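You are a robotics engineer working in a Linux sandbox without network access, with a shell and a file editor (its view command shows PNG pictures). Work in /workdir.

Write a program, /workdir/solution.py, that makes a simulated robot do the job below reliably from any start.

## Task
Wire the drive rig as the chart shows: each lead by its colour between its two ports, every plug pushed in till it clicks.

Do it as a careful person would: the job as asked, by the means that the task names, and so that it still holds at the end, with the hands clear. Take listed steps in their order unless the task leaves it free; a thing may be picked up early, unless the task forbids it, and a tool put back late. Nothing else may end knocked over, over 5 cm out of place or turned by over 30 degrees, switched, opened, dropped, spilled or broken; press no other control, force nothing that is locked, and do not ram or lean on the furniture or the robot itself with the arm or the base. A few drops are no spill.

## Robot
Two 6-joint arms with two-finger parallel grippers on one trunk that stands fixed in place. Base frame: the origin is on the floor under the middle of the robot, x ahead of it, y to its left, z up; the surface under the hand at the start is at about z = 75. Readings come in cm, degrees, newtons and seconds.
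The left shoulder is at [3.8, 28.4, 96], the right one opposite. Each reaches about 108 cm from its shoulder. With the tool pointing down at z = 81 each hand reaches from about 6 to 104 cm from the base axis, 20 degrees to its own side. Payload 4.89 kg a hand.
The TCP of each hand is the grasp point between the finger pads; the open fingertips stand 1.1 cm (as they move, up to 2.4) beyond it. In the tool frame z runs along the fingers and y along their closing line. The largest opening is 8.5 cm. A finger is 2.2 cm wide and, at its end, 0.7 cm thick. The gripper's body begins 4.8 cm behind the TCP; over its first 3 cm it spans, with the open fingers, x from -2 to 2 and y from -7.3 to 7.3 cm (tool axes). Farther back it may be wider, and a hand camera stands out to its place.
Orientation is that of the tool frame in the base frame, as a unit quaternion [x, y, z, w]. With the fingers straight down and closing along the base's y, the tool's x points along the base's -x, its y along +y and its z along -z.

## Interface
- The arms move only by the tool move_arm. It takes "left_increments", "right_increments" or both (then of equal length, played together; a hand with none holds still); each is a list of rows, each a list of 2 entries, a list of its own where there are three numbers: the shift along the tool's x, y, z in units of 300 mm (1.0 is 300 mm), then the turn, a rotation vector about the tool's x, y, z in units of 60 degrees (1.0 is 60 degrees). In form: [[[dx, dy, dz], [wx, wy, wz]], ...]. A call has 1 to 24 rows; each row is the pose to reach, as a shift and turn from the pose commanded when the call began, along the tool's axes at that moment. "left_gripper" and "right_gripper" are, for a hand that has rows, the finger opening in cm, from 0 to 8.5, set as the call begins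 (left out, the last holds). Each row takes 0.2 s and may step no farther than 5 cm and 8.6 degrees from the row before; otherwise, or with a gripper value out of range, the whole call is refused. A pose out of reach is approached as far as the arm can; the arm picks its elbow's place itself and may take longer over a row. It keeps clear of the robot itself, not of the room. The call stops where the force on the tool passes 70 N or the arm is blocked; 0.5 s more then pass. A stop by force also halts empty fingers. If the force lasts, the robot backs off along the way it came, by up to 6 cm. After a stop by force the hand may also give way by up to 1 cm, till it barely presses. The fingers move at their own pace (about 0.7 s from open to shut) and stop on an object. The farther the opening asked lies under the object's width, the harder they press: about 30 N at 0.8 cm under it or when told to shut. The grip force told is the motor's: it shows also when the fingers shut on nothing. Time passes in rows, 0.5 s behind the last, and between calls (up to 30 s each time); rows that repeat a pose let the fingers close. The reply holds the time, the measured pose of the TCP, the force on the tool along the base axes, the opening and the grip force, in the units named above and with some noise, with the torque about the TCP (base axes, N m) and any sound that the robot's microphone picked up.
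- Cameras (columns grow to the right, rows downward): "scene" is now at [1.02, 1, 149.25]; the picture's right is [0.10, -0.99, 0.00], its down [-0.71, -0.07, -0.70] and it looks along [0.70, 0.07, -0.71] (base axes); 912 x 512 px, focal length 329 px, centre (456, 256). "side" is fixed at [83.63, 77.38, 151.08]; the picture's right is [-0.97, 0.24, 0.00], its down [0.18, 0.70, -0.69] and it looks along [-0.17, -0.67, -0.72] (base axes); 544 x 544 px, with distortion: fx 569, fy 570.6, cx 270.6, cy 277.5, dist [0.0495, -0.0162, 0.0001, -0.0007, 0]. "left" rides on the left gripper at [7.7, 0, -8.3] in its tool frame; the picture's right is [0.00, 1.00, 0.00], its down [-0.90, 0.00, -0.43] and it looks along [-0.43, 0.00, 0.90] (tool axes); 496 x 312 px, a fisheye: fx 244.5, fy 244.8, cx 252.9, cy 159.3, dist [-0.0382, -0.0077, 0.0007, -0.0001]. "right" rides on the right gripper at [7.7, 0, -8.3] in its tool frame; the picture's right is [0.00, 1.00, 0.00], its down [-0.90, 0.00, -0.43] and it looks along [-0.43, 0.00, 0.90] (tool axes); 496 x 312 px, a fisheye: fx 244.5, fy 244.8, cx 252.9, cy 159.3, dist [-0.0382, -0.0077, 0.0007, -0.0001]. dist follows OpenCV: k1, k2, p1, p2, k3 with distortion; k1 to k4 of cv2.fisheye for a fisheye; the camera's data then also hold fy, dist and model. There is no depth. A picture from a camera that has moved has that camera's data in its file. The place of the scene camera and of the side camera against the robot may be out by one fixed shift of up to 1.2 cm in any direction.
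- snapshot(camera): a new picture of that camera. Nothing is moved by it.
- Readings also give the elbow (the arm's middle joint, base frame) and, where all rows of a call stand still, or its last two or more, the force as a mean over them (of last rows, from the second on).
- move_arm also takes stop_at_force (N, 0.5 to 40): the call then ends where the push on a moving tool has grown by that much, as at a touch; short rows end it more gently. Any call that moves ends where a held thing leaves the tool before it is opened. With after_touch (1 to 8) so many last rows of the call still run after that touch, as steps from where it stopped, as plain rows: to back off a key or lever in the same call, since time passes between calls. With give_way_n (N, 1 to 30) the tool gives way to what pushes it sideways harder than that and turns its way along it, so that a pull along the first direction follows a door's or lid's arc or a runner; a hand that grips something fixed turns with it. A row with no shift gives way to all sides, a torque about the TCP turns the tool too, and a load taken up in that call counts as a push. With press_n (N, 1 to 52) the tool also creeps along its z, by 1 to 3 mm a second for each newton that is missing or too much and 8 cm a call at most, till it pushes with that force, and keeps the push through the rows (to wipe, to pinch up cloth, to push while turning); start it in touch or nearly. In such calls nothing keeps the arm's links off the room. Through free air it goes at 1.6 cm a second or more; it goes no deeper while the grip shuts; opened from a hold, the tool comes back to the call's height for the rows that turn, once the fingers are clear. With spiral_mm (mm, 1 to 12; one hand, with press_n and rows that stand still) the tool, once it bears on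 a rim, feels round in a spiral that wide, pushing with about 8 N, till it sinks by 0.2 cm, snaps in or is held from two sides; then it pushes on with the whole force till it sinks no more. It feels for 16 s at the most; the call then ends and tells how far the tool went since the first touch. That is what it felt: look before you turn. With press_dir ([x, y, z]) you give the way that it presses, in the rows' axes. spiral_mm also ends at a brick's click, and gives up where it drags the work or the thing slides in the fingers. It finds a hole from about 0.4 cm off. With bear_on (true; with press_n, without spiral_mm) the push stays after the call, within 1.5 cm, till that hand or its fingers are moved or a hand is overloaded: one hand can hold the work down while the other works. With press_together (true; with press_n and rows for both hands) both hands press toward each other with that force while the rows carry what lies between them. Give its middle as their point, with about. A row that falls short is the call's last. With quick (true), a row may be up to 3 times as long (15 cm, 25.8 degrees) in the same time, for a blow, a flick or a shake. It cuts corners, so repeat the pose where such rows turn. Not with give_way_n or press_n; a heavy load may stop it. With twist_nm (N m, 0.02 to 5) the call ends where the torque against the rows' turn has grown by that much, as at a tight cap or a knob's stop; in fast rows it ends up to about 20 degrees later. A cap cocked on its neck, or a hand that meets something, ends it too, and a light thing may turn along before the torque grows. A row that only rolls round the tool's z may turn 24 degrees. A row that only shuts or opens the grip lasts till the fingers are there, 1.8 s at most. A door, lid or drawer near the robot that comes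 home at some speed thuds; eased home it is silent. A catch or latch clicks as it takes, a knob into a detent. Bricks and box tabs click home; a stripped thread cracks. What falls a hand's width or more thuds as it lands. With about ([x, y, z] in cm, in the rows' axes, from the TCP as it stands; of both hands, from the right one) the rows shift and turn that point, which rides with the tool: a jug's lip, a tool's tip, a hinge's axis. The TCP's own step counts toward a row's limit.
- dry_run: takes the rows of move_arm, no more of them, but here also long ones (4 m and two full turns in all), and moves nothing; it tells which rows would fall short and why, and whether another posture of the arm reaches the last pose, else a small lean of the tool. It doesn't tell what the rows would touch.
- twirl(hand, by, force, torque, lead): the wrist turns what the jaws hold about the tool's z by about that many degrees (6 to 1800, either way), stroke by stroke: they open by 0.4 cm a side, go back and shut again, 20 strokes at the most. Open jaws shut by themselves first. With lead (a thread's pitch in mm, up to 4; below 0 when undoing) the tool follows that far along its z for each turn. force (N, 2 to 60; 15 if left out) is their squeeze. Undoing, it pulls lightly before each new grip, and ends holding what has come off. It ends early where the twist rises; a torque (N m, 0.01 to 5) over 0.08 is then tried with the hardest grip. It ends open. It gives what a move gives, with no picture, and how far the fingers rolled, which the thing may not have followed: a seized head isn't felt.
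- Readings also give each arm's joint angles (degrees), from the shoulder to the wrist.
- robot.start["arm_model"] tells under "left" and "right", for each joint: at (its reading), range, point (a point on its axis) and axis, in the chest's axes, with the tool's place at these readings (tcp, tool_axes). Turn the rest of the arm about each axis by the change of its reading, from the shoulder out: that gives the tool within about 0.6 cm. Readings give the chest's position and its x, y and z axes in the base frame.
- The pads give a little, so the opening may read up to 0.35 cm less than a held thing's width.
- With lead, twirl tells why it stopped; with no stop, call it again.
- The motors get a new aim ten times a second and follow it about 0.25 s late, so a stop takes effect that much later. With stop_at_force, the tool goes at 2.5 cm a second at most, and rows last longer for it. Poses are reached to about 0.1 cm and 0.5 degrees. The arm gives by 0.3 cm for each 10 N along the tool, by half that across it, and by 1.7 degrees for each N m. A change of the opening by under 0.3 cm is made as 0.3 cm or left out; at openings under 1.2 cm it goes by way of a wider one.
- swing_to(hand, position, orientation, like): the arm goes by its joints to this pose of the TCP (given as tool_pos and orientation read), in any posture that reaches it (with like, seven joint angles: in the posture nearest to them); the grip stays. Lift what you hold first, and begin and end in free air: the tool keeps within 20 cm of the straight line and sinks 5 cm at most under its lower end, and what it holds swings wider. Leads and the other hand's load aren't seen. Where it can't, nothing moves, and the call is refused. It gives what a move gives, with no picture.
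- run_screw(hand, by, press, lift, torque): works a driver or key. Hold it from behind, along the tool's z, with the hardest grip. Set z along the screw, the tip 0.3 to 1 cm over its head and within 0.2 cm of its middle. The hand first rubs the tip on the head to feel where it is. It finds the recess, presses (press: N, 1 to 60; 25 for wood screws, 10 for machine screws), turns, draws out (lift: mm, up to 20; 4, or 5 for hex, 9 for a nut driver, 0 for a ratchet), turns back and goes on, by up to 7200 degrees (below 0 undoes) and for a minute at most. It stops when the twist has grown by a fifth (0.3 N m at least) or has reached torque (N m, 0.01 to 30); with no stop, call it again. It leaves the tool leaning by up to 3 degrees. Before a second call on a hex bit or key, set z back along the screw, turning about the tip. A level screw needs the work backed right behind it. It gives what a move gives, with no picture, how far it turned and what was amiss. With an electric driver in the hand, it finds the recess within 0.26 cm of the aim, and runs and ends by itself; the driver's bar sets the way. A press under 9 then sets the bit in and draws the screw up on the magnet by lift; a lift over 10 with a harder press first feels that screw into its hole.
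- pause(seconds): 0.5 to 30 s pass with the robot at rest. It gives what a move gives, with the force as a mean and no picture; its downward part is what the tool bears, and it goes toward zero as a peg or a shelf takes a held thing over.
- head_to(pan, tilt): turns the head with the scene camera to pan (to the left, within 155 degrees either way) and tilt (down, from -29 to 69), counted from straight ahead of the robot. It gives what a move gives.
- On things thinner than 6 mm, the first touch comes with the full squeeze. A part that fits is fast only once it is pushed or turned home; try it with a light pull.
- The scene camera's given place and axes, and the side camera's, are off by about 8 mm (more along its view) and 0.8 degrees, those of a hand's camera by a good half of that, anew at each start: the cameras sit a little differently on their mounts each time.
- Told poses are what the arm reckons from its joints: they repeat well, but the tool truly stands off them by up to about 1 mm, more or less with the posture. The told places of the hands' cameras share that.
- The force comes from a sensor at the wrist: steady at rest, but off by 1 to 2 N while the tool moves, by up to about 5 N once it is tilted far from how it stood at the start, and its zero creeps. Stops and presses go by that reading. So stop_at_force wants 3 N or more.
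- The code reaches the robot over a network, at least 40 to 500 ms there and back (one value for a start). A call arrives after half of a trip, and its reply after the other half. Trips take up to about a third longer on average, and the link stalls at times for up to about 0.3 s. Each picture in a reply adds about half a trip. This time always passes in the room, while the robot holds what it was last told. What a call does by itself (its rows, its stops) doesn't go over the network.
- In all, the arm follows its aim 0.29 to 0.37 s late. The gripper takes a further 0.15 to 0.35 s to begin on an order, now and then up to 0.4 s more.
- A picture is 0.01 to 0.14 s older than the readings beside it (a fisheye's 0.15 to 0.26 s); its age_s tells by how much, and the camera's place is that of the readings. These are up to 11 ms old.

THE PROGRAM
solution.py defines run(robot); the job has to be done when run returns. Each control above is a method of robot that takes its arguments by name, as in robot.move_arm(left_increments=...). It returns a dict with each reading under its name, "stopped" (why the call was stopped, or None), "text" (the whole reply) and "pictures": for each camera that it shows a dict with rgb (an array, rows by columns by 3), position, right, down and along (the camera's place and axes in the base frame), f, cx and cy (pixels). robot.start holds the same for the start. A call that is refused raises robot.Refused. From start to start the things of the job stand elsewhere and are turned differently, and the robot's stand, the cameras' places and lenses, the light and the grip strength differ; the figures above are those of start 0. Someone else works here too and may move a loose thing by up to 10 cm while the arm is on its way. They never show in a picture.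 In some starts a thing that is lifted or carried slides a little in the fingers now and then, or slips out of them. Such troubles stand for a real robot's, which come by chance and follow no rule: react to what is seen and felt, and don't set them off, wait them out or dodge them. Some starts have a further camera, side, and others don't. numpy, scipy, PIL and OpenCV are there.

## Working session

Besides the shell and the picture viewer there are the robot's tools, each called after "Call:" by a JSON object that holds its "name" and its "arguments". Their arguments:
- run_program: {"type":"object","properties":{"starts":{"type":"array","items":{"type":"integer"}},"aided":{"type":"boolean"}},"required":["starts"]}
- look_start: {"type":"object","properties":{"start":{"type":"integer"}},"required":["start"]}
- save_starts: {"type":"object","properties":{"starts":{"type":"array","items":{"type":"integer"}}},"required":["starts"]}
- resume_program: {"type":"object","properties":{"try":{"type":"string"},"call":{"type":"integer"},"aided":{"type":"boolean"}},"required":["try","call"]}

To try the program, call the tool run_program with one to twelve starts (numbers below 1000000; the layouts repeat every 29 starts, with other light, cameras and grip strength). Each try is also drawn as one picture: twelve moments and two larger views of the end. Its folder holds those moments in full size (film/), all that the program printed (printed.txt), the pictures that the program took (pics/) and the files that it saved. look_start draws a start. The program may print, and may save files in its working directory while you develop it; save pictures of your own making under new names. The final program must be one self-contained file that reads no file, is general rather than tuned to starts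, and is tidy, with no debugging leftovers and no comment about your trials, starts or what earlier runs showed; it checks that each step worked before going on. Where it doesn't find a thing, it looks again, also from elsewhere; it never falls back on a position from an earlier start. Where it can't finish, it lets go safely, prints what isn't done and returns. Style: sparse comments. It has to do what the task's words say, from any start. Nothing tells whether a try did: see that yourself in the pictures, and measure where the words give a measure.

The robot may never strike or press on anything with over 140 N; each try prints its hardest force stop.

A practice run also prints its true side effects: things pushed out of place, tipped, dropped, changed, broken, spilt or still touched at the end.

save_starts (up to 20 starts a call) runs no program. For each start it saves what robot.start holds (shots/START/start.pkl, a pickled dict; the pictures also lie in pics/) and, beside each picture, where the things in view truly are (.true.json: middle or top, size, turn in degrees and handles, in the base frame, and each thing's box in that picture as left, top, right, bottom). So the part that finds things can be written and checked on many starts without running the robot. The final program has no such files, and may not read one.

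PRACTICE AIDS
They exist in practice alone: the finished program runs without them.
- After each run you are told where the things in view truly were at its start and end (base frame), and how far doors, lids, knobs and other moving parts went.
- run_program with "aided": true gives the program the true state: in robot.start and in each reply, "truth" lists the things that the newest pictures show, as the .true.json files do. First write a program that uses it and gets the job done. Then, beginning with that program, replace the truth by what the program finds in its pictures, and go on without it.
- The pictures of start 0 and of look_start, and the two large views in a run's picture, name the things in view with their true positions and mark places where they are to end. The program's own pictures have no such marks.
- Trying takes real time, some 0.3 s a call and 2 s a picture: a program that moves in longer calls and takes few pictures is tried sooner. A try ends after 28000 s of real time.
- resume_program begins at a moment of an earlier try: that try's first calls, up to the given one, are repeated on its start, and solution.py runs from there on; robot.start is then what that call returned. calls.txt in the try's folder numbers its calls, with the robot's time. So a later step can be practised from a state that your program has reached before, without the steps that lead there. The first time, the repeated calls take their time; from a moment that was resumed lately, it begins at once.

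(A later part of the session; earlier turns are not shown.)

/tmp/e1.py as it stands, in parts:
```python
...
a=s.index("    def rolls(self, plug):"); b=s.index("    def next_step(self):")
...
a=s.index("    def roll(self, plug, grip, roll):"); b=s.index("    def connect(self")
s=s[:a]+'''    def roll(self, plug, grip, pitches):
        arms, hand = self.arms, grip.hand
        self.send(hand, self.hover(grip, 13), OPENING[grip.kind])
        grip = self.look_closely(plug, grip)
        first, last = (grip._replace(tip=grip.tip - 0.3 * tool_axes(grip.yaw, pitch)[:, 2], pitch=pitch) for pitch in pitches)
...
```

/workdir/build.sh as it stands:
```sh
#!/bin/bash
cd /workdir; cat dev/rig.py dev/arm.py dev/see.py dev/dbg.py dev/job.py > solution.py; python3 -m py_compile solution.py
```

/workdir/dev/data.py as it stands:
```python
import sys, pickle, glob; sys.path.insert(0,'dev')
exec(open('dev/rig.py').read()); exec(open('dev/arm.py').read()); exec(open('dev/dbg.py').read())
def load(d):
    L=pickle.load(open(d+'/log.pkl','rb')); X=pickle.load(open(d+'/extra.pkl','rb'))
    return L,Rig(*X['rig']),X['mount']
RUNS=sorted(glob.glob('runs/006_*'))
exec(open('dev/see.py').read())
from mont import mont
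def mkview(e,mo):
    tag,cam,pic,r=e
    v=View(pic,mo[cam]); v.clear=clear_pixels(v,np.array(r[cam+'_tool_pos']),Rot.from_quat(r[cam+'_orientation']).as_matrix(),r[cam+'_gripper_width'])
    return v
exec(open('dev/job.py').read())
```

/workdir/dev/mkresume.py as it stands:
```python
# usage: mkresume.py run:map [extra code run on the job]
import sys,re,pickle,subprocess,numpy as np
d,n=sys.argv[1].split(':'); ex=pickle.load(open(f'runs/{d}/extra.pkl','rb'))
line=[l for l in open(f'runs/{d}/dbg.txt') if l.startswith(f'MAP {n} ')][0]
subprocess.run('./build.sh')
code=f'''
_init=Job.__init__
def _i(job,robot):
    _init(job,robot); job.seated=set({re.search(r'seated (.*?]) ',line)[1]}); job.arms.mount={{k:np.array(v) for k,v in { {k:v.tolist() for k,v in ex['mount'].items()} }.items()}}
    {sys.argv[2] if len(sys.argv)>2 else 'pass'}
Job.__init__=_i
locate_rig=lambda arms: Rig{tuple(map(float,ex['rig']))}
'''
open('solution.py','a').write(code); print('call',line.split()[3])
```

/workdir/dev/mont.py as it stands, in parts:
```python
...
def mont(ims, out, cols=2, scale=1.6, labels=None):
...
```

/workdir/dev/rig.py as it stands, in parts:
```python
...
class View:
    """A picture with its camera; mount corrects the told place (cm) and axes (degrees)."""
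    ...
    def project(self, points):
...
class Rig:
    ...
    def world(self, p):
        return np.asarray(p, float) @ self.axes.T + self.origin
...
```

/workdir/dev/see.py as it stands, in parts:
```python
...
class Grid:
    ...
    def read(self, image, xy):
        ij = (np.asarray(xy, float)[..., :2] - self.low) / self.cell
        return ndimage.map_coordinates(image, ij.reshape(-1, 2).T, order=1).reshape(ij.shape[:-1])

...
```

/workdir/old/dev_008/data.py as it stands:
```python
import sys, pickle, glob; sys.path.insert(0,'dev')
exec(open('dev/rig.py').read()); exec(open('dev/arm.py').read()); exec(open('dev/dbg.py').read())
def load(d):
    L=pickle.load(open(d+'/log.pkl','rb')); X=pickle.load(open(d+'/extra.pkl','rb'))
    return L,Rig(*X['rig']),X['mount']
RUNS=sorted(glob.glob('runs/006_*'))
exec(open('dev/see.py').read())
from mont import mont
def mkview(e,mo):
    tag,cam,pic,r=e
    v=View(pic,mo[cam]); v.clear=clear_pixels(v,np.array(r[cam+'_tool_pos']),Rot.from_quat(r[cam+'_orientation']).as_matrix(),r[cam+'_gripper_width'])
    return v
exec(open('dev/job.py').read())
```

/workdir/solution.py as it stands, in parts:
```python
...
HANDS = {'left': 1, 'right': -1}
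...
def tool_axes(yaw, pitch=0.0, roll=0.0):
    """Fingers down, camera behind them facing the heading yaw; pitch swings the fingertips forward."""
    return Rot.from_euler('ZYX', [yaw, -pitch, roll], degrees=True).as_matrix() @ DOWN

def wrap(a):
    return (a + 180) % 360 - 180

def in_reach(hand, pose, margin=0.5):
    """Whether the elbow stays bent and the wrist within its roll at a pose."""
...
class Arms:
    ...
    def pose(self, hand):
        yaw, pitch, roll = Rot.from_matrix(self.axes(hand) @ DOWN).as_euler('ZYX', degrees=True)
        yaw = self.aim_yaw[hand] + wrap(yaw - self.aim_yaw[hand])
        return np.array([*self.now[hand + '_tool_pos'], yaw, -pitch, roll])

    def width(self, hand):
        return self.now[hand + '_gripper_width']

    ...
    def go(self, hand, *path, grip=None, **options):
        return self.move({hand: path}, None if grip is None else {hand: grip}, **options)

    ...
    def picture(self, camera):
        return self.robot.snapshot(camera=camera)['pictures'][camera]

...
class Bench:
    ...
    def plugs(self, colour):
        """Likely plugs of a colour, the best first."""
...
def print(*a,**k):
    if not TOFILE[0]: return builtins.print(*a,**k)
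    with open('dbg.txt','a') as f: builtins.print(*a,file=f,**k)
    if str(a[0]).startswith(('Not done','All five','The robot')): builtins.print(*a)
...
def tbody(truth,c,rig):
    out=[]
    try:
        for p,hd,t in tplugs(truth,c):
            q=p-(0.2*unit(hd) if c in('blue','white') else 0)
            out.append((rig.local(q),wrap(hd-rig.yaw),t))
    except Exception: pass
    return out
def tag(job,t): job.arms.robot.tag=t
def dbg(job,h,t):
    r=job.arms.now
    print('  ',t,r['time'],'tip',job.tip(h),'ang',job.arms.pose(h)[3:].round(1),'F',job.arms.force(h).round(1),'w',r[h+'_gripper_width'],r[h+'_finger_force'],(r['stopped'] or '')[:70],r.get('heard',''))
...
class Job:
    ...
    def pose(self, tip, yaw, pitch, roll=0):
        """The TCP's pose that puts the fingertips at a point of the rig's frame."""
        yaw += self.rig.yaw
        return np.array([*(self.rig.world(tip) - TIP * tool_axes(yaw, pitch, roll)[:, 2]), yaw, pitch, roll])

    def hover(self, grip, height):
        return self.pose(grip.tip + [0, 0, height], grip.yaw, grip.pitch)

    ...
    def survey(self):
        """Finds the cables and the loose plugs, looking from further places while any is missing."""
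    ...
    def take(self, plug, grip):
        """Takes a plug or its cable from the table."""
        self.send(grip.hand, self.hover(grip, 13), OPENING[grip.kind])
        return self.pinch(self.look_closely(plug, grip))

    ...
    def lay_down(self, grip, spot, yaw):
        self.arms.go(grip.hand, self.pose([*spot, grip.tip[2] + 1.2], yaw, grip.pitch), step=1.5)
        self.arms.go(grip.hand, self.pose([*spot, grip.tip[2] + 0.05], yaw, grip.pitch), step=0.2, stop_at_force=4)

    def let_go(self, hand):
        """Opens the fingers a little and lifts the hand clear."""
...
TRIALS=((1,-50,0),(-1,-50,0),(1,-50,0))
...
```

```bash
cd /workdir && grep -v "   down\|close\|MAP" runs/015_start39/dbg.txt | cut -c1-170
```

```text
   shut 878.7 tip [-19.18   0.52   0.32] ang [-60.2   8.   -0.4] F [-0.6  0.7  0.1] w 1.41 27.2  
   r27 882.0 tip [-29.15 -14.58   2.97] ang [-10.5   8.   -0.3] F [0.5 1.2 0. ] w 1.41 26.6  
       [(array([ -1.33, -19.26,   3.65]), 0, 90, 'roll', 90, [77.9, 79.3]), (array([-29.75, -14.42,   3.55]), 170, 87, 'roll', 177, [77.6, 79.3])]
   r29 883.8 tip [-31.08 -14.16   3.02] ang [-10.4   8.1   0.2] F [ 4.3  1.  -0.3] w 1.41 27.2  
       [(array([ -1.33, -19.26,   3.65]), 0, 90, 'roll', 90, [77.9, 79.3]), (array([-31.66, -14.03,   3.55]), 171, 87, 'roll', 6, [77.6, 79.4])]
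       [(array([ -1.33, -19.26,   3.65]), -1, 90, 'roll', 90, [77.9, 79.3]), (array([-30.75, -14.23,   0.85]), 171, 87, 'roll', 4, [74.9, 76.7])]
   clear 889.6 tip [-30.18 -14.41  13.67] ang [-10.2   8.    0.1] F [-0.4  0.1 -0.3] w 2.59 0.0  
       [(array([ -1.33, -19.26,   3.65]), -1, 90, 'roll', 90, [77.9, 79.3]), (array([-28.76, -14.14,   0.75]), -167, 90, 'roll', 66, [75.0, 76.5])]
TRIAL 0 1 -50 0 right
   shut 908.3 tip [-29.44 -14.     1.16] ang [-77.5  39.9   0.1] F [-1.7  1.9  6.7] w 2.8 27.0  
   shut 908.3 tip [-29.44 -14.     1.16] ang [-77.5  39.9   0.1] F [-1.7  1.9  6.7] w 2.8 27.0  
       [(array([-29.26, -14.43,   0.85]), -163, 88, 'roll', 179, [74.9, 76.7])]
   turned 912.5 tip [-29.35 -14.61   1.96] ang [-76.7 -49.8   0.2] F [-1.3  1.1 -1.4] w 2.8 26.1  
       [(array([-29.35, -14.45,   1.25]), -169, 87, 'roll', 90, [75.1, 77.2])]
   lowered 916.6 tip [-29.35 -14.52   1.77] ang [-77.3 -50.2   0.2] F [-1.4  1.3 -1.5] w 2.8 26.6  
       [(array([-29.35, -14.35,   1.05]), -169, 87, 'roll', 90, [74.9, 77.1])]
   opened 919.3 tip [-29.35 -14.52   1.77] ang [-77.4 -49.7   0. ] F [-1.5  1.3 -1.3] w 5.41 0.0  
       [(array([-28.76, -13.54,   0.75]), -168, 90, 'roll', 72, [75.0, 76.5])]
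   clear 920.8 tip [-29.27 -14.56  14.55] ang [-77.6 -49.9  -0. ] F [-1.9  0.7 -1.7] w 5.41 0.2  
       [(array([-28.76, -13.54,   0.75]), -168, 90, 'roll', 72, [75.0, 76.5])]
TRIAL 1 -1 -50 0 right
   shut 941.4 tip [-29.25 -13.91   1.23] ang [103.7  40.   -0.3] F [ 0.2 -1.4  3.2] w 2.8 26.8  
   shut 941.4 tip [-29.25 -13.91   1.23] ang [103.7  40.   -0.3] F [ 0.2 -1.4  3.2] w 2.8 26.8  
       [(array([-29.26, -13.55,   0.85]), -170, 87, 'roll', 0, [74.9, 76.7])]
   turned 945.6 tip [-29.38 -13.27   1.93] ang [103.5 -50.3  -0.1] F [-0.9 -0.6  1.3] w 2.8 26.5  
       [(array([-29.26, -13.43,   1.25]), -164, 87, 'roll', 90, [75.2, 77.3])]
   lowered 949.8 tip [-29.37 -13.33   1.69] ang [103.4 -49.7  -0.2] F [-1.  -0.1  1.4] w 2.8 26.8  
       [(array([-29.26, -13.53,   1.05]), -164, 87, 'roll', 90, [74.9, 77.1])]
   opened 952.5 tip [-29.38 -13.33   1.68] ang [103.9 -49.6   0.4] F [-1.4  0.   1.6] w 5.41 0.0  
       [(array([-28.36, -14.81,   0.75]), -160, 90, 'roll', 70, [75.0, 76.5])]
   clear 953.9 tip [-29.44 -13.35  14.51] ang [104.  -49.4   0.4] F [-1.2 -0.6  1. ] w 5.41 0.0  
       [(array([-28.36, -14.81,   0.75]), -160, 90, 'roll', 70, [75.0, 76.5])]
TRIAL 2 1 -50 0 right
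   shut 973.1 tip [-29.03 -14.67   1.11] ang [-71.   40.   -0.1] F [-1.3  0.2  4. ] w 2.8 26.4  
   shut 973.1 tip [-29.03 -14.67   1.11] ang [-71.   40.   -0.1] F [-1.3  0.2  4. ] w 2.8 26.4  
       [(array([-28.77, -15.2 ,   0.85]), -155, 88, 'roll', 175, [75.0, 76.6])]
   turned 977.3 tip [-28.85 -15.21   1.94] ang [-71.  -50.2  -0.4] F [-1.3  1.  -1.9] w 2.8 27.1  
       [(array([-28.86, -15.12,   1.25]), -162, 87, 'roll', 90, [75.1, 77.2])]
   lowered 981.5 tip [-28.82 -15.22   1.78] ang [-70.9 -50.    0.5] F [-1.3  1.1 -1.3] w 2.8 26.8  
       [(array([-28.76, -15.13,   1.05]), -163, 86, 'roll', 90, [74.9, 77.0])]
   opened 984.4 tip [-28.93 -15.23   1.78] ang [-71.  -50.2  -0.4] F [-1.3  0.7 -1.6] w 5.41 0.1  
       [(array([-28.46, -14.12,   0.75]), -163, 90, 'roll', 71, [75.0, 76.5])]
   clear 985.8 tip [-28.94 -15.13  14.53] ang [-71. -50.   0.] F [-1.3  0.  -2. ] w 5.41 0.0  
       [(array([-28.46, -14.12,   0.75]), -163, 90, 'roll', 71, [75.0, 76.5])]
END seated [0, 1, 2, 3, 4, 6, 7, 8, 9] t 989.2  r2:-1.48 r0:-1.56 y3:-1.46 y1:-1.52 g6:-1.37 g4:-1.44 b7:-1.33 b6:-28.46!! w9:-1.26 w8:-1.31
Not done: the blue lead.
```

```bash
cd /workdir && cat > dev/x_flex.py <<'EOF'

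def work(job):
    job.rig=locate_rig(job.arms); arms=job.arms; hand='right'
    for n,(roll,swings) in enumerate(TRIALS):
        job.survey(); plug=job.plugs[0]
        def eye(t):
            tag(job,f'x{n} {t}'); arms.picture(hand); dbg(job,hand,t)
            print('      ',[(q.round(2),round(h),t['tilt'],'roll',round((t['yaw']-h)%180),t['foot_top_z']) for q,h,t in tbody(arms.robot.truth,'blue',job.rig)][-1:])
        best=None
        for hand,off in product(HANDS,(180,0)):
            grip=job.grip(hand,plug,'side',wrap(plug.heading+off),0); r=roll*(1 if off else -1)
            if grip and all(in_reach(hand,job.pose([*plug.xy,9],grip.yaw+d,0,r)) for d in (-50,0,50)):
                c=abs(grip.yaw)
                if not best or c<best[0]: best=(c,grip,r)
        _,grip,r=best; hand=grip.hand
        print('TRIAL',n,roll,swings,hand,grip.yaw,r)
        try:
            grip=job.take(plug,grip); yaw=grip.yaw; p=grip.tip+[0,0,9]
            arms.go(hand,job.pose(p,yaw,0),job.pose(p,yaw,0,r),hold=2); eye('rolled')
            back=np.r_[plug.cable[0]-plug.xy,0]; back/=np.linalg.norm(back)
            for k in range(swings):
                arms.go(hand,job.pose(p+8*back,yaw+50,0,r),job.pose(p,yaw,0,r),job.pose(p+8*back,yaw-50,0,r),job.pose(p,yaw,0,r),hold=2); eye('swung')
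            r*=50/abs(r)
            arms.go(hand,job.pose(p,yaw,0,r),job.pose(grip.tip+[0,0,2],yaw,0,r))
            arms.go(hand,job.pose(grip.tip+[0,0,0.5],yaw,0,r),step=0.2,stop_at_force=3.5); eye('lowered')
            tip, lean = job.tip(hand) + [0, 0, 0.4], -tool_axes(yaw, 0, r)[:, 2]
            arms.go(hand, job.pose(tip, yaw, 0, r), grip=arms.width(hand) + 1.0, hold=4)
            arms.go(hand, job.pose(tip + lean * [2.5, 2.5, 1], yaw, 0, r), step=0.5)
            arms.go(hand, job.pose(tip + 10 * lean, yaw, 0, r), job.pose(tip + [0, 0, 14], yaw, 0))
        except Setback as e: print(e)
        job.let_go(hand); eye('clear')
Job.work=work
EOF
python3 dev/mkresume.py 011_start39:9 && cat dev/x_flex.py >> solution.py && echo "TRIALS=((90,2),(90,2),(-90,2),(-90,2),(-90,2))" >> solution.py
```

```text
call 145
```

Call:
{"name": "resume_program", "arguments": {"try": "011_start39", "call": 515, "aided": true}}

```text
start 39: the program crashed; ended at 935 s after 56 calls; force stops 0; side effects: none; picture: runs/016_start39/film.png
truly, at the start (base frame, cm): red lead middle [83.6, 26.8, 75.3]; red plug middle [83.5, 43.2, 75.7], turned 0.0 degrees; red plug middle [83.7, 10.4, 75.7], turned -180.0 degrees; yellow lead middle [67.6, -24.4, 75.3]; yellow plug middle [72.2, -8.6, 75.7], turned -16.0 degrees; yellow plug middle [63.0, -40.1, 75.7], turned 164.0 degrees; green lead middle [73.9, 31.6, 75.3]; green plug middle [69.2, 47.3, 75.7], turned 17.0 degrees; green plug middle [78.6, 15.8, 75.7], turned -163.0 degrees; blue lead middle [77.8, -6.5, 75.3]; blue plug middle [73.6, 9.6, 75.7], turned 15.0 degrees; blue plug middle [81.9, -22.5, 75.7], turned -165.0 degrees; white lead middle [66.5, -15.5, 75.3]; white plug middle [68.6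, 1.0, 75.7], turned -7.0 degrees; white plug middle [64.2, -31.9, 75.7], turned 171.0 degrees
truly, at the end (base frame, cm): red lead middle [76.2, 27.9, 76.8]; red plug middle [83.6, 37.5, 78.6], turned -90.0 degrees; red plug middle [83.6, 18.5, 78.6], turned -91.0 degrees; yellow lead middle [75.5, 20.8, 76.8]; yellow plug middle [83.6, 28.0, 78.6], turned -90.0 degrees; yellow plug middle [83.6, 13.5, 78.6], turned -90.0 degrees; green lead middle [75.3, 1.0, 77.0]; green plug middle [83.6, 8.5, 78.6], turned -90.0 degrees; green plug middle [83.6, -6.0, 78.6], turned -92.0 degrees; blue lead middle [73.9, -6.6, 77.6]; blue plug middle [65.3, 5.7, 75.9], turned -51.0 degrees; blue plug middle [83.8, -15.5, 78.6], turned -90.0 degrees; white lead middle [74.9, -25.6, 76.8]; white plug middle [83.8, -20.5, 78.6], turned -90.0 degrees; white plug middle [83.8, -30.0, 78.6], turned -90.0 degrees; wiring chart middle [106.1, 8.3, 91.8], turned -90.0 degrees
Traceback (most recent call last):
  File "solution.py", line 1133, in run
    job.work()
    ~~~~~~~~^^
  File "solution.py", line 1165, in work
    _,grip,r=best; hand=grip.hand
    ^^^^^^^^
TypeError: cannot unpack non-iterable NoneType object
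```

```bash
cd /workdir && grep -v "   down\|close\|MAP" runs/016_start39/dbg.txt | cut -c1-170
```

```text
TRIAL 0 90 2 right -60.621368431503015 90
   shut 878.7 tip [-19.33   0.58   0.14] ang [-60.7   0.2  -0.1] F [-0.4  0.6  0.2] w 1.41 27.2  
   rolled 882.4 tip [-19.01   0.68   9.65] ang [-60.8  -0.3  75. ] F [-5.5  1.  -0.5] w 1.41 26.5 stopped in row 16 (right hand): the arm was blocked (forearm on someth 
       [(array([-19.83,   0.78,   9.85]), 116, 90, 'roll', 90, [83.9, 85.7])]
   swung 883.5 tip [-18.99   0.68  10.37] ang [-58.9  -0.   76.5] F [-5.8  0.7 -0.9] w 1.41 27.2 stopped in row 2 (right hand): the arm was blocked (forearm on somethi 
       [(array([-19.82,   0.78,  10.55]), 118, 89, 'roll', 90, [84.6, 86.4])]
   swung 884.5 tip [-18.88   0.76  10.53] ang [-57.7   0.   76.8] F [-5.5  0.7 -1. ] w 1.41 26.5 stopped in row 2 (right hand): the arm was blocked (forearm on somethi 
       [(array([-19.72,   0.78,  10.75]), 119, 89, 'roll', 90, [84.8, 86.6])]
   lowered 888.8 tip [-19.38   0.57   1.05] ang [-60.5  -0.   50. ] F [-3.4  1.1  0.7] w 1.41 26.7 stopped in row 8 (right hand): the force on the tool changed by as muc 
       [(array([-20.13,   0.77,   1.55]), 115, 88, 'roll', 90, [75.4, 77.6])]
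   clear 894.8 tip [-19.43   0.57  15.48] ang [-60.6  -0.2   0.3] F [-0.5  0.5  0.4] w 2.4 0.0  
       [(array([-19.51,   1.49,   0.95]), 123, 84, 'roll', 2, [74.9, 76.9])]
TRIAL 1 90 2 right -54.65485663864837 90
   shut 911.2 tip [-19.25   0.99   0.06] ang [-54.7  -0.4   0. ] F [0.1 0.2 0.4] w 1.41 27.1  
   rolled 915.7 tip [-19.06   1.12  10.65] ang [-55.2   0.4  74.5] F [-5.   0.6 -1.3] w 1.41 27.0 stopped in row 16 (right hand): the arm was blocked (forearm on someth 
       [(array([-20.03,   1.18,  10.85]), 118, 87, 'roll', 90, [84.8, 86.8])]
   swung 917.1 tip [-18.11   0.36  10.95] ang [-45.7   0.7  77.7] F [-5.5  0.9 -1.3] w 1.41 26.6 stopped in row 4 (right hand): the arm was blocked (forearm on somethi 
       [(array([-19.09,   0.2 ,  11.15]), 128, 88, 'roll', 90, [85.1, 87.0])]
   swung 918.1 tip [-18.02   0.31  11.11] ang [-45.    0.9  78. ] F [-5.3  1.2 -1.1] w 1.41 26.4 stopped in row 2 (right hand): the arm was blocked; the commanded pose 
       [(array([-18.99,   0.2 ,  11.25]), 128, 88, 'roll', 90, [85.3, 87.2])]
   lowered 922.5 tip [-19.23   0.99   1.04] ang [-55.1  -0.1  50.1] F [-3.4  0.9  0. ] w 1.41 26.8 stopped in row 7 (right hand): the force on the tool changed by as muc 
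       [(array([-20.13,   1.18,   1.55]), 117, 86, 'roll', 90, [75.3, 77.7])]
   clear 928.5 tip [-19.3    0.99  15.4 ] ang [-54.8   0.2   0.4] F [-0.2 -0.3 -0.2] w 2.4 0.0  
       [(array([-19.59,   1.7 ,   0.95]), 130, 84, 'roll', 179, [74.9, 76.9])]
```

```bash
cd /workdir && cat > dev/x_flex.py <<'EOF'

def work(job):
    job.rig=locate_rig(job.arms); arms=job.arms; hand='right'
    for n,(turn,swings) in enumerate(TRIALS):
        job.survey(); plug=job.plugs[0]
        def eye(t):
            tag(job,f'x{n} {t}'); arms.picture('scene'); dbg(job,hand,t)
            print('      ',[(q.round(2),round(h),t['tilt'],'roll',round((t['yaw']-h)%180),t['foot_top_z']) for q,h,t in tbody(arms.robot.truth,'blue',job.rig)][-1:])
        best=None
        root=plug.cable[0]; top=[-14,root[1]+np.clip(plug.xy[1]-root[1],-4,4),22]
        for hand,off in product(HANDS,(180,0,-180,-360)):
            grip=job.grip(hand,plug,'side',plug.heading+off,8)
            if grip and all(in_reach(hand,job.pose(top,grip.yaw+d,0)) for d in (0,turn)):
                c=abs(grip.yaw+turn/2)
                if not best or c<best[0]: best=(c,grip)
        if not best: print('none',n); continue
        _,grip=best; hand=grip.hand
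        print('TRIAL',n,turn,swings,hand,grip.yaw)
        try:
            grip=job.take(plug,grip); yaw=grip.yaw; low=np.add(top,[0,0,-9])
            arms.go(hand,job.hover(grip,3),job.pose(top,yaw,0),job.pose(top,yaw+turn,0),hold=2,step=2,stop_at_force=5); eye('turned')
            for k in range(swings):
                arms.go(hand,job.pose(low,yaw+turn,0),job.pose(top,yaw+turn,0),hold=2); eye('swung')
            arms.go(hand,job.pose(top,yaw,0),job.hover(grip,3))
            job.lay_down(grip,grip.tip[:2],yaw); eye('lowered')
        except Setback as e: print(e)
        job.let_go(hand); eye('clear')
Job.work=work
EOF
python3 dev/mkresume.py 011_start39:9 && cat dev/x_flex.py >> solution.py && echo "TRIALS=((180,1),(180,1),(-180,1),(-180,1),(180,1),(-180,1))" >> solution.py
```

```text
call 145
```

Call:
{"name": "resume_program", "arguments": {"try": "011_start39", "call": 515, "aided": true}}

```text
start 39: the program ran to its end; ended at 1066 s after 124 calls; force stops 0; side effects: none; picture: runs/017_start39/film.png
truly, at the start (base frame, cm): red lead middle [83.6, 26.8, 75.3]; red plug middle [83.5, 43.2, 75.7], turned 0.0 degrees; red plug middle [83.7, 10.4, 75.7], turned -180.0 degrees; yellow lead middle [67.6, -24.4, 75.3]; yellow plug middle [72.2, -8.6, 75.7], turned -16.0 degrees; yellow plug middle [63.0, -40.1, 75.7], turned 164.0 degrees; green lead middle [73.9, 31.6, 75.3]; green plug middle [69.2, 47.3, 75.7], turned 17.0 degrees; green plug middle [78.6, 15.8, 75.7], turned -163.0 degrees; blue lead middle [77.8, -6.5, 75.3]; blue plug middle [73.6, 9.6, 75.7], turned 15.0 degrees; blue plug middle [81.9, -22.5, 75.7], turned -165.0 degrees; white lead middle [66.5, -15.5, 75.3]; white plug middle [68.6, 1.0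, 75.7], turned -7.0 degrees; white plug middle [64.2, -31.9, 75.7], turned 171.0 degrees
truly, at the end (base frame, cm): red lead middle [76.2, 27.9, 76.8]; red plug middle [83.6, 37.5, 78.6], turned -90.0 degrees; red plug middle [83.6, 18.5, 78.6], turned -91.0 degrees; yellow lead middle [75.5, 20.8, 76.8]; yellow plug middle [83.6, 28.0, 78.6], turned -90.0 degrees; yellow plug middle [83.6, 13.5, 78.6], turned -90.0 degrees; green lead middle [75.9, -0.7, 78.8]; green plug middle [83.6, 8.5, 78.6], turned -89.0 degrees; green plug middle [83.6, -6.0, 78.6], turned -90.0 degrees; blue lead middle [74.6, -5.9, 78.2]; blue plug middle [65.4, 5.1, 76.3], turned 21.0 degrees; blue plug middle [83.8, -15.5, 78.6], turned -91.0 degrees; white lead middle [74.9, -25.6, 76.8]; white plug middle [83.8, -20.5, 78.6], turned -90.0 degrees; white plug middle [83.8, -30.0, 78.6], turned -90.0 degrees
Not done: the blue lead.
```

```bash
cd /workdir && grep -v "   down\|close\|MAP" runs/017_start39/dbg.txt | cut -c1-150; python3 - <<'EOF'
import os; os.chdir('/workdir')
exec(open('dev/data.py').read())
L,rig,mo=load('runs/017_start39')
ims=[];lab=[]
for e in L:
    if e[1]=='scene' and e[0].endswith(('turned','clear')):
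        v=View(e[2]); u,w=v.project(rig.world([-12,-10,8])).astype(int)
        ims.append(cv2.resize(e[2]['rgb'][max(w-90,0):w+90,u-100:u+100],None,fx=2,fy=2)); lab.append(e[0])
mont(ims[:8],'v/a.png',4,1.0,lab)
EOF
```

```text
TRIAL 0 180 1 left -60.226220090600634
   shut 879.0 tip [-19.     0.72   0.32] ang [-62.3   7.6   0. ] F [-0.1  0.2  0.7] w 1.41 26.8  
   turned 897.3 tip [-13.99 -15.49  21.98] ang [117.6   0.2   0.1] F [ 0.2  0.4 -0.5] w 1.41 27.0  
       [(array([-13.83, -15.94,  22.65]), -64, 93, 'roll', 1, [96.7, 98.5])]
   swung 899.4 tip [-14.06 -15.53  22.05] ang [117.5   0.1  -0.1] F [ 0.3  0.  -0.7] w 1.41 26.5  
       [(array([-13.84, -15.94,  22.65]), -62, 94, 'roll', 4, [96.7, 98.5])]
   lowered 910.2 tip [-19.     0.69   0.35] ang [-62.5   7.7   0.5] F [-0.7  0.5  0.6] w 1.41 26.4  
       [(array([-19.23,   1.18,   0.95]), 118, 86, 'roll', 4, [74.9, 76.8])]
   clear 912.9 tip [-18.97   0.76  13.68] ang [-62.4   7.7   0.3] F [0.  0.1 0.6] w 2.59 0.1  
       [(array([-19.76,   0.46,   0.75]), 106, 90, 'roll', 90, [75.0, 76.4])]
TRIAL 1 180 1 left -72.8916078995556
   shut 929.8 tip [-19.37  -0.2    0.24] ang [-75.4   7.9   0.3] F [-0.2  0.3  0.7] w 1.47 26.3  
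   turned 948.0 tip [-13.93 -15.45  22.01] ang [104.5  -0.2   0.1] F [-0.2  0.4 -0.3] w 1.52 27.2  
       [(array([-13.79, -16.12,  22.65]), -76, 98, 'roll', 90, [96.5, 98.6])]
   swung 950.2 tip [-14.08 -15.44  22.  ] ang [105.    0.3  -0. ] F [0.3 0.  0. ] w 1.52 26.6  
       [(array([-13.89, -16.12,  22.65]), -76, 98, 'roll', 90, [96.5, 98.6])]
   lowered 961.0 tip [-19.38  -0.18   0.31] ang [-75.2   7.7  -0.2] F [-0.4  0.   0.7] w 1.52 27.2  
       [(array([-19.57,   0.56,   0.75]), 105, 90, 'roll', 90, [75.0, 76.5])]
   clear 964.0 tip [-19.42  -0.28  13.71] ang [-75.2   8.2  -0.3] F [-0.1  0.1  0.3] w 2.69 0.0  
       [(array([-19.82,   0.98,   1.25]), 119, 73, 'roll', 90, [74.6, 77.9])]
TRIAL 2 -180 1 left 112.88455076417665
   shut 982.2 tip [-19.81   1.05   0.27] ang [108.9   8.1   0.1] F [-0.2 -0.2  0.4] w 1.84 27.1  
   shut again 985.7 tip [-19.79   1.17   0.69] ang [108.5   7.9  -0.4] F [-0.2 -0.3  0.4] w 1.89 26.6  
the grip missed
   clear 988.3 tip [-19.8    1.14  13.68] ang [108.4   7.8  -0.3] F [-0.1 -0.2  0. ] w 3.04 0.0  
       [(array([-19.76,   0.97,   1.35]), 108, 73, 'roll', 99, [74.6, 77.9])]
TRIAL 3 -180 1 left 107.99909171080901
   shut 1007.3 tip [-19.84   1.2    0.21] ang [105.7   7.7   0.1] F [ 0.  -0.2  0.3] w 1.92 26.4  
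   shut again 1010.8 tip [-19.83   1.2    0.74] ang [105.7   8.2   0. ] F [-0.3  0.2  0. ] w 1.95 26.7  
the grip missed
   clear 1013.4 tip [-19.87   1.21  13.66] ang [105.7   8.2  -0.1] F [-0.2 -0.1 -0.4] w 3.12 0.1  
       [(array([-19.83,   0.97,   1.35]), 115, 73, 'roll', 90, [74.6, 78.0])]
TRIAL 4 180 1 left -72.51159248607166
   shut 1031.5 tip [-19.37   0.22   0.3 ] ang [-77.1   7.8   0.1] F [-0.2  0.2  0.6] w 1.92 26.8  
   shut again 1035.2 tip [-19.3    0.1    0.65] ang [-76.6   7.9   0.2] F [0.1 0.5 0.5] w 1.95 26.6  
the grip missed
   clear 1037.6 tip [-19.4    0.13  13.63] ang [-76.6   7.9   0.2] F [0.2 0.2 0.2] w 3.12 0.0  
       [(array([-19.58,   1.06,   1.35]), 103, 73, 'roll', 100, [74.6, 78.0])]
TRIAL 5 -180 1 left 103.06606328104567
   shut 1055.9 tip [-19.55   1.26   0.25] ang [96.8  8.2  0.1] F [0.2 0.4 0.3] w 2.0 26.7  
   shut again 1059.4 tip [-19.54   1.35   0.67] ang [96.9  7.7 -0.1] F [-0.1  0.3 -0.5] w 2.03 26.9  
the grip missed
   clear 1062.1 tip [-19.58   1.32  13.69] ang [96.9  7.7 -0.1] F [ 0.2 -0.1  0. ] w 3.2 0.0  
       [(array([-19.59,   1.06,   1.35]), 98, 73, 'roll', 103, [74.6, 78.0])]
END seated [0, 1, 2, 3, 4, 6, 7, 8, 9] t 1065.8  r2:-1.48 r0:-1.56 y3:-1.46 y1:-1.52 g6:-1.37 g4:-1.44 b7:-1.33 b5:-19.59!! w9:-1.26 w8:-1.31
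Not done: the blue lead.
```

View /workdir/v/a.png

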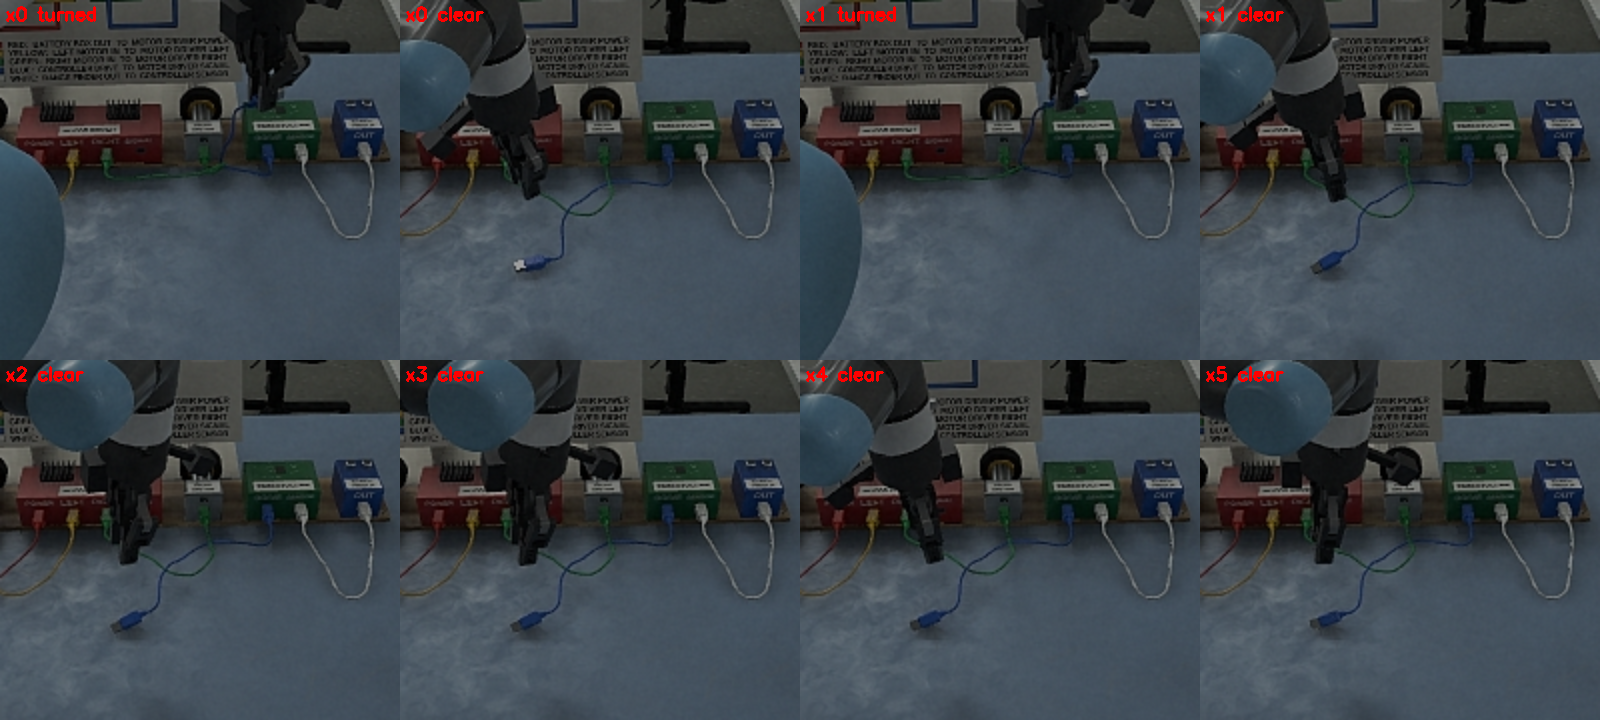

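```bash
cd /workdir && for d in runs/009_* runs/010_* runs/011_*; do echo -n "$d: "; grep -h "^   shut " $d/dbg.txt | sed 's/.* w \([0-9.]*\) \([0-9]*\).*/\1/' | awk '$1>1.2&&$1<2.4' | sort | uniq -c | awk '{printf "%s:%s ",$2,$1}'; grep -h "^   shut " $d/dbg.txt | head -1 | sed 's/.* w [0-9.]* \([0-9.]*\).*/F\1/'; done; grep -n "^MAP 9 \|^MAP 10 " -A1 runs/010_start39/dbg.txt | cut -c1-220
```

```text
runs/009_start29: 1.48:5 1.52:6 F35.7
runs/009_start33: 1.48:4 1.51:6 F30.2
runs/009_start34: 1.48:4 1.52:7 F30.2
runs/009_start35: 1.49:5 1.51:10 F41.8
runs/009_start36: 1.48:2 1.51:11 F24.8
runs/009_start38: 1.48:8 1.52:3 F39.0
runs/010_start39: 1.41:48 1.44:3 1.47:9 1.52:7 F26.7
runs/010_start41: 1.47:5 1.52:17 F35.8
runs/010_start42: 1.48:6 1.51:16 F36.1
runs/010_start45: 1.48:10 1.51:14 F41.1
runs/010_start46: 1.49:9 1.51:11 F32.9
runs/010_start47: 1.48:4 1.51:17 F25.2
runs/010_start58: 1.48:4 1.52:18 F27.0
runs/010_start67: 1.48:10 1.53:10 F26.0
runs/011_start39: 1.41:19 1.47:7 1.52:7 F26.8
69:MAP 9 call 175 seated [0, 2] missing [] y(-16,-12,86)u y(-22,-44,-106)u g(-27,-4,-104) g(-18,27,71) b(-19,4,96) b(-22,-26,-130) w(-22,-40,-105)uu w(-23,-10,121)uu 
70-STEP ('yellow', 'insertions') cost 9.5 t 303 left side tip [-15.69 -12.3    0.6 ] yaw 86 pitch 8 -> 1
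--
84:MAP 10 call 209 seated [0, 1, 2] missing [] y(-16,-1,-96)u g(-27,-4,-104) g(-18,27,72) b(-0,23,88)u b(-14,12,-146)u w(-23,-10,125) w(-22,-39,-111) HIDDEN
85-STEP ('yellow', 'insertions') cost 0.2 t 370 left side tip [-15.57  -0.86   0.27] yaw -96 pitch 8 -> 3
```

```bash
cd /workdir && python3 - <<'EOF'
import cv2,numpy as np
ims=[cv2.imread(f'runs/010_start39/map{n:02d}.png')[:330,120:700] for n in (8,9,10,12)]
cv2.imwrite('v/a.png',np.vstack([np.hstack(ims[:2]),np.hstack(ims[2:])]))
EOF
```

```text
(no output)
```

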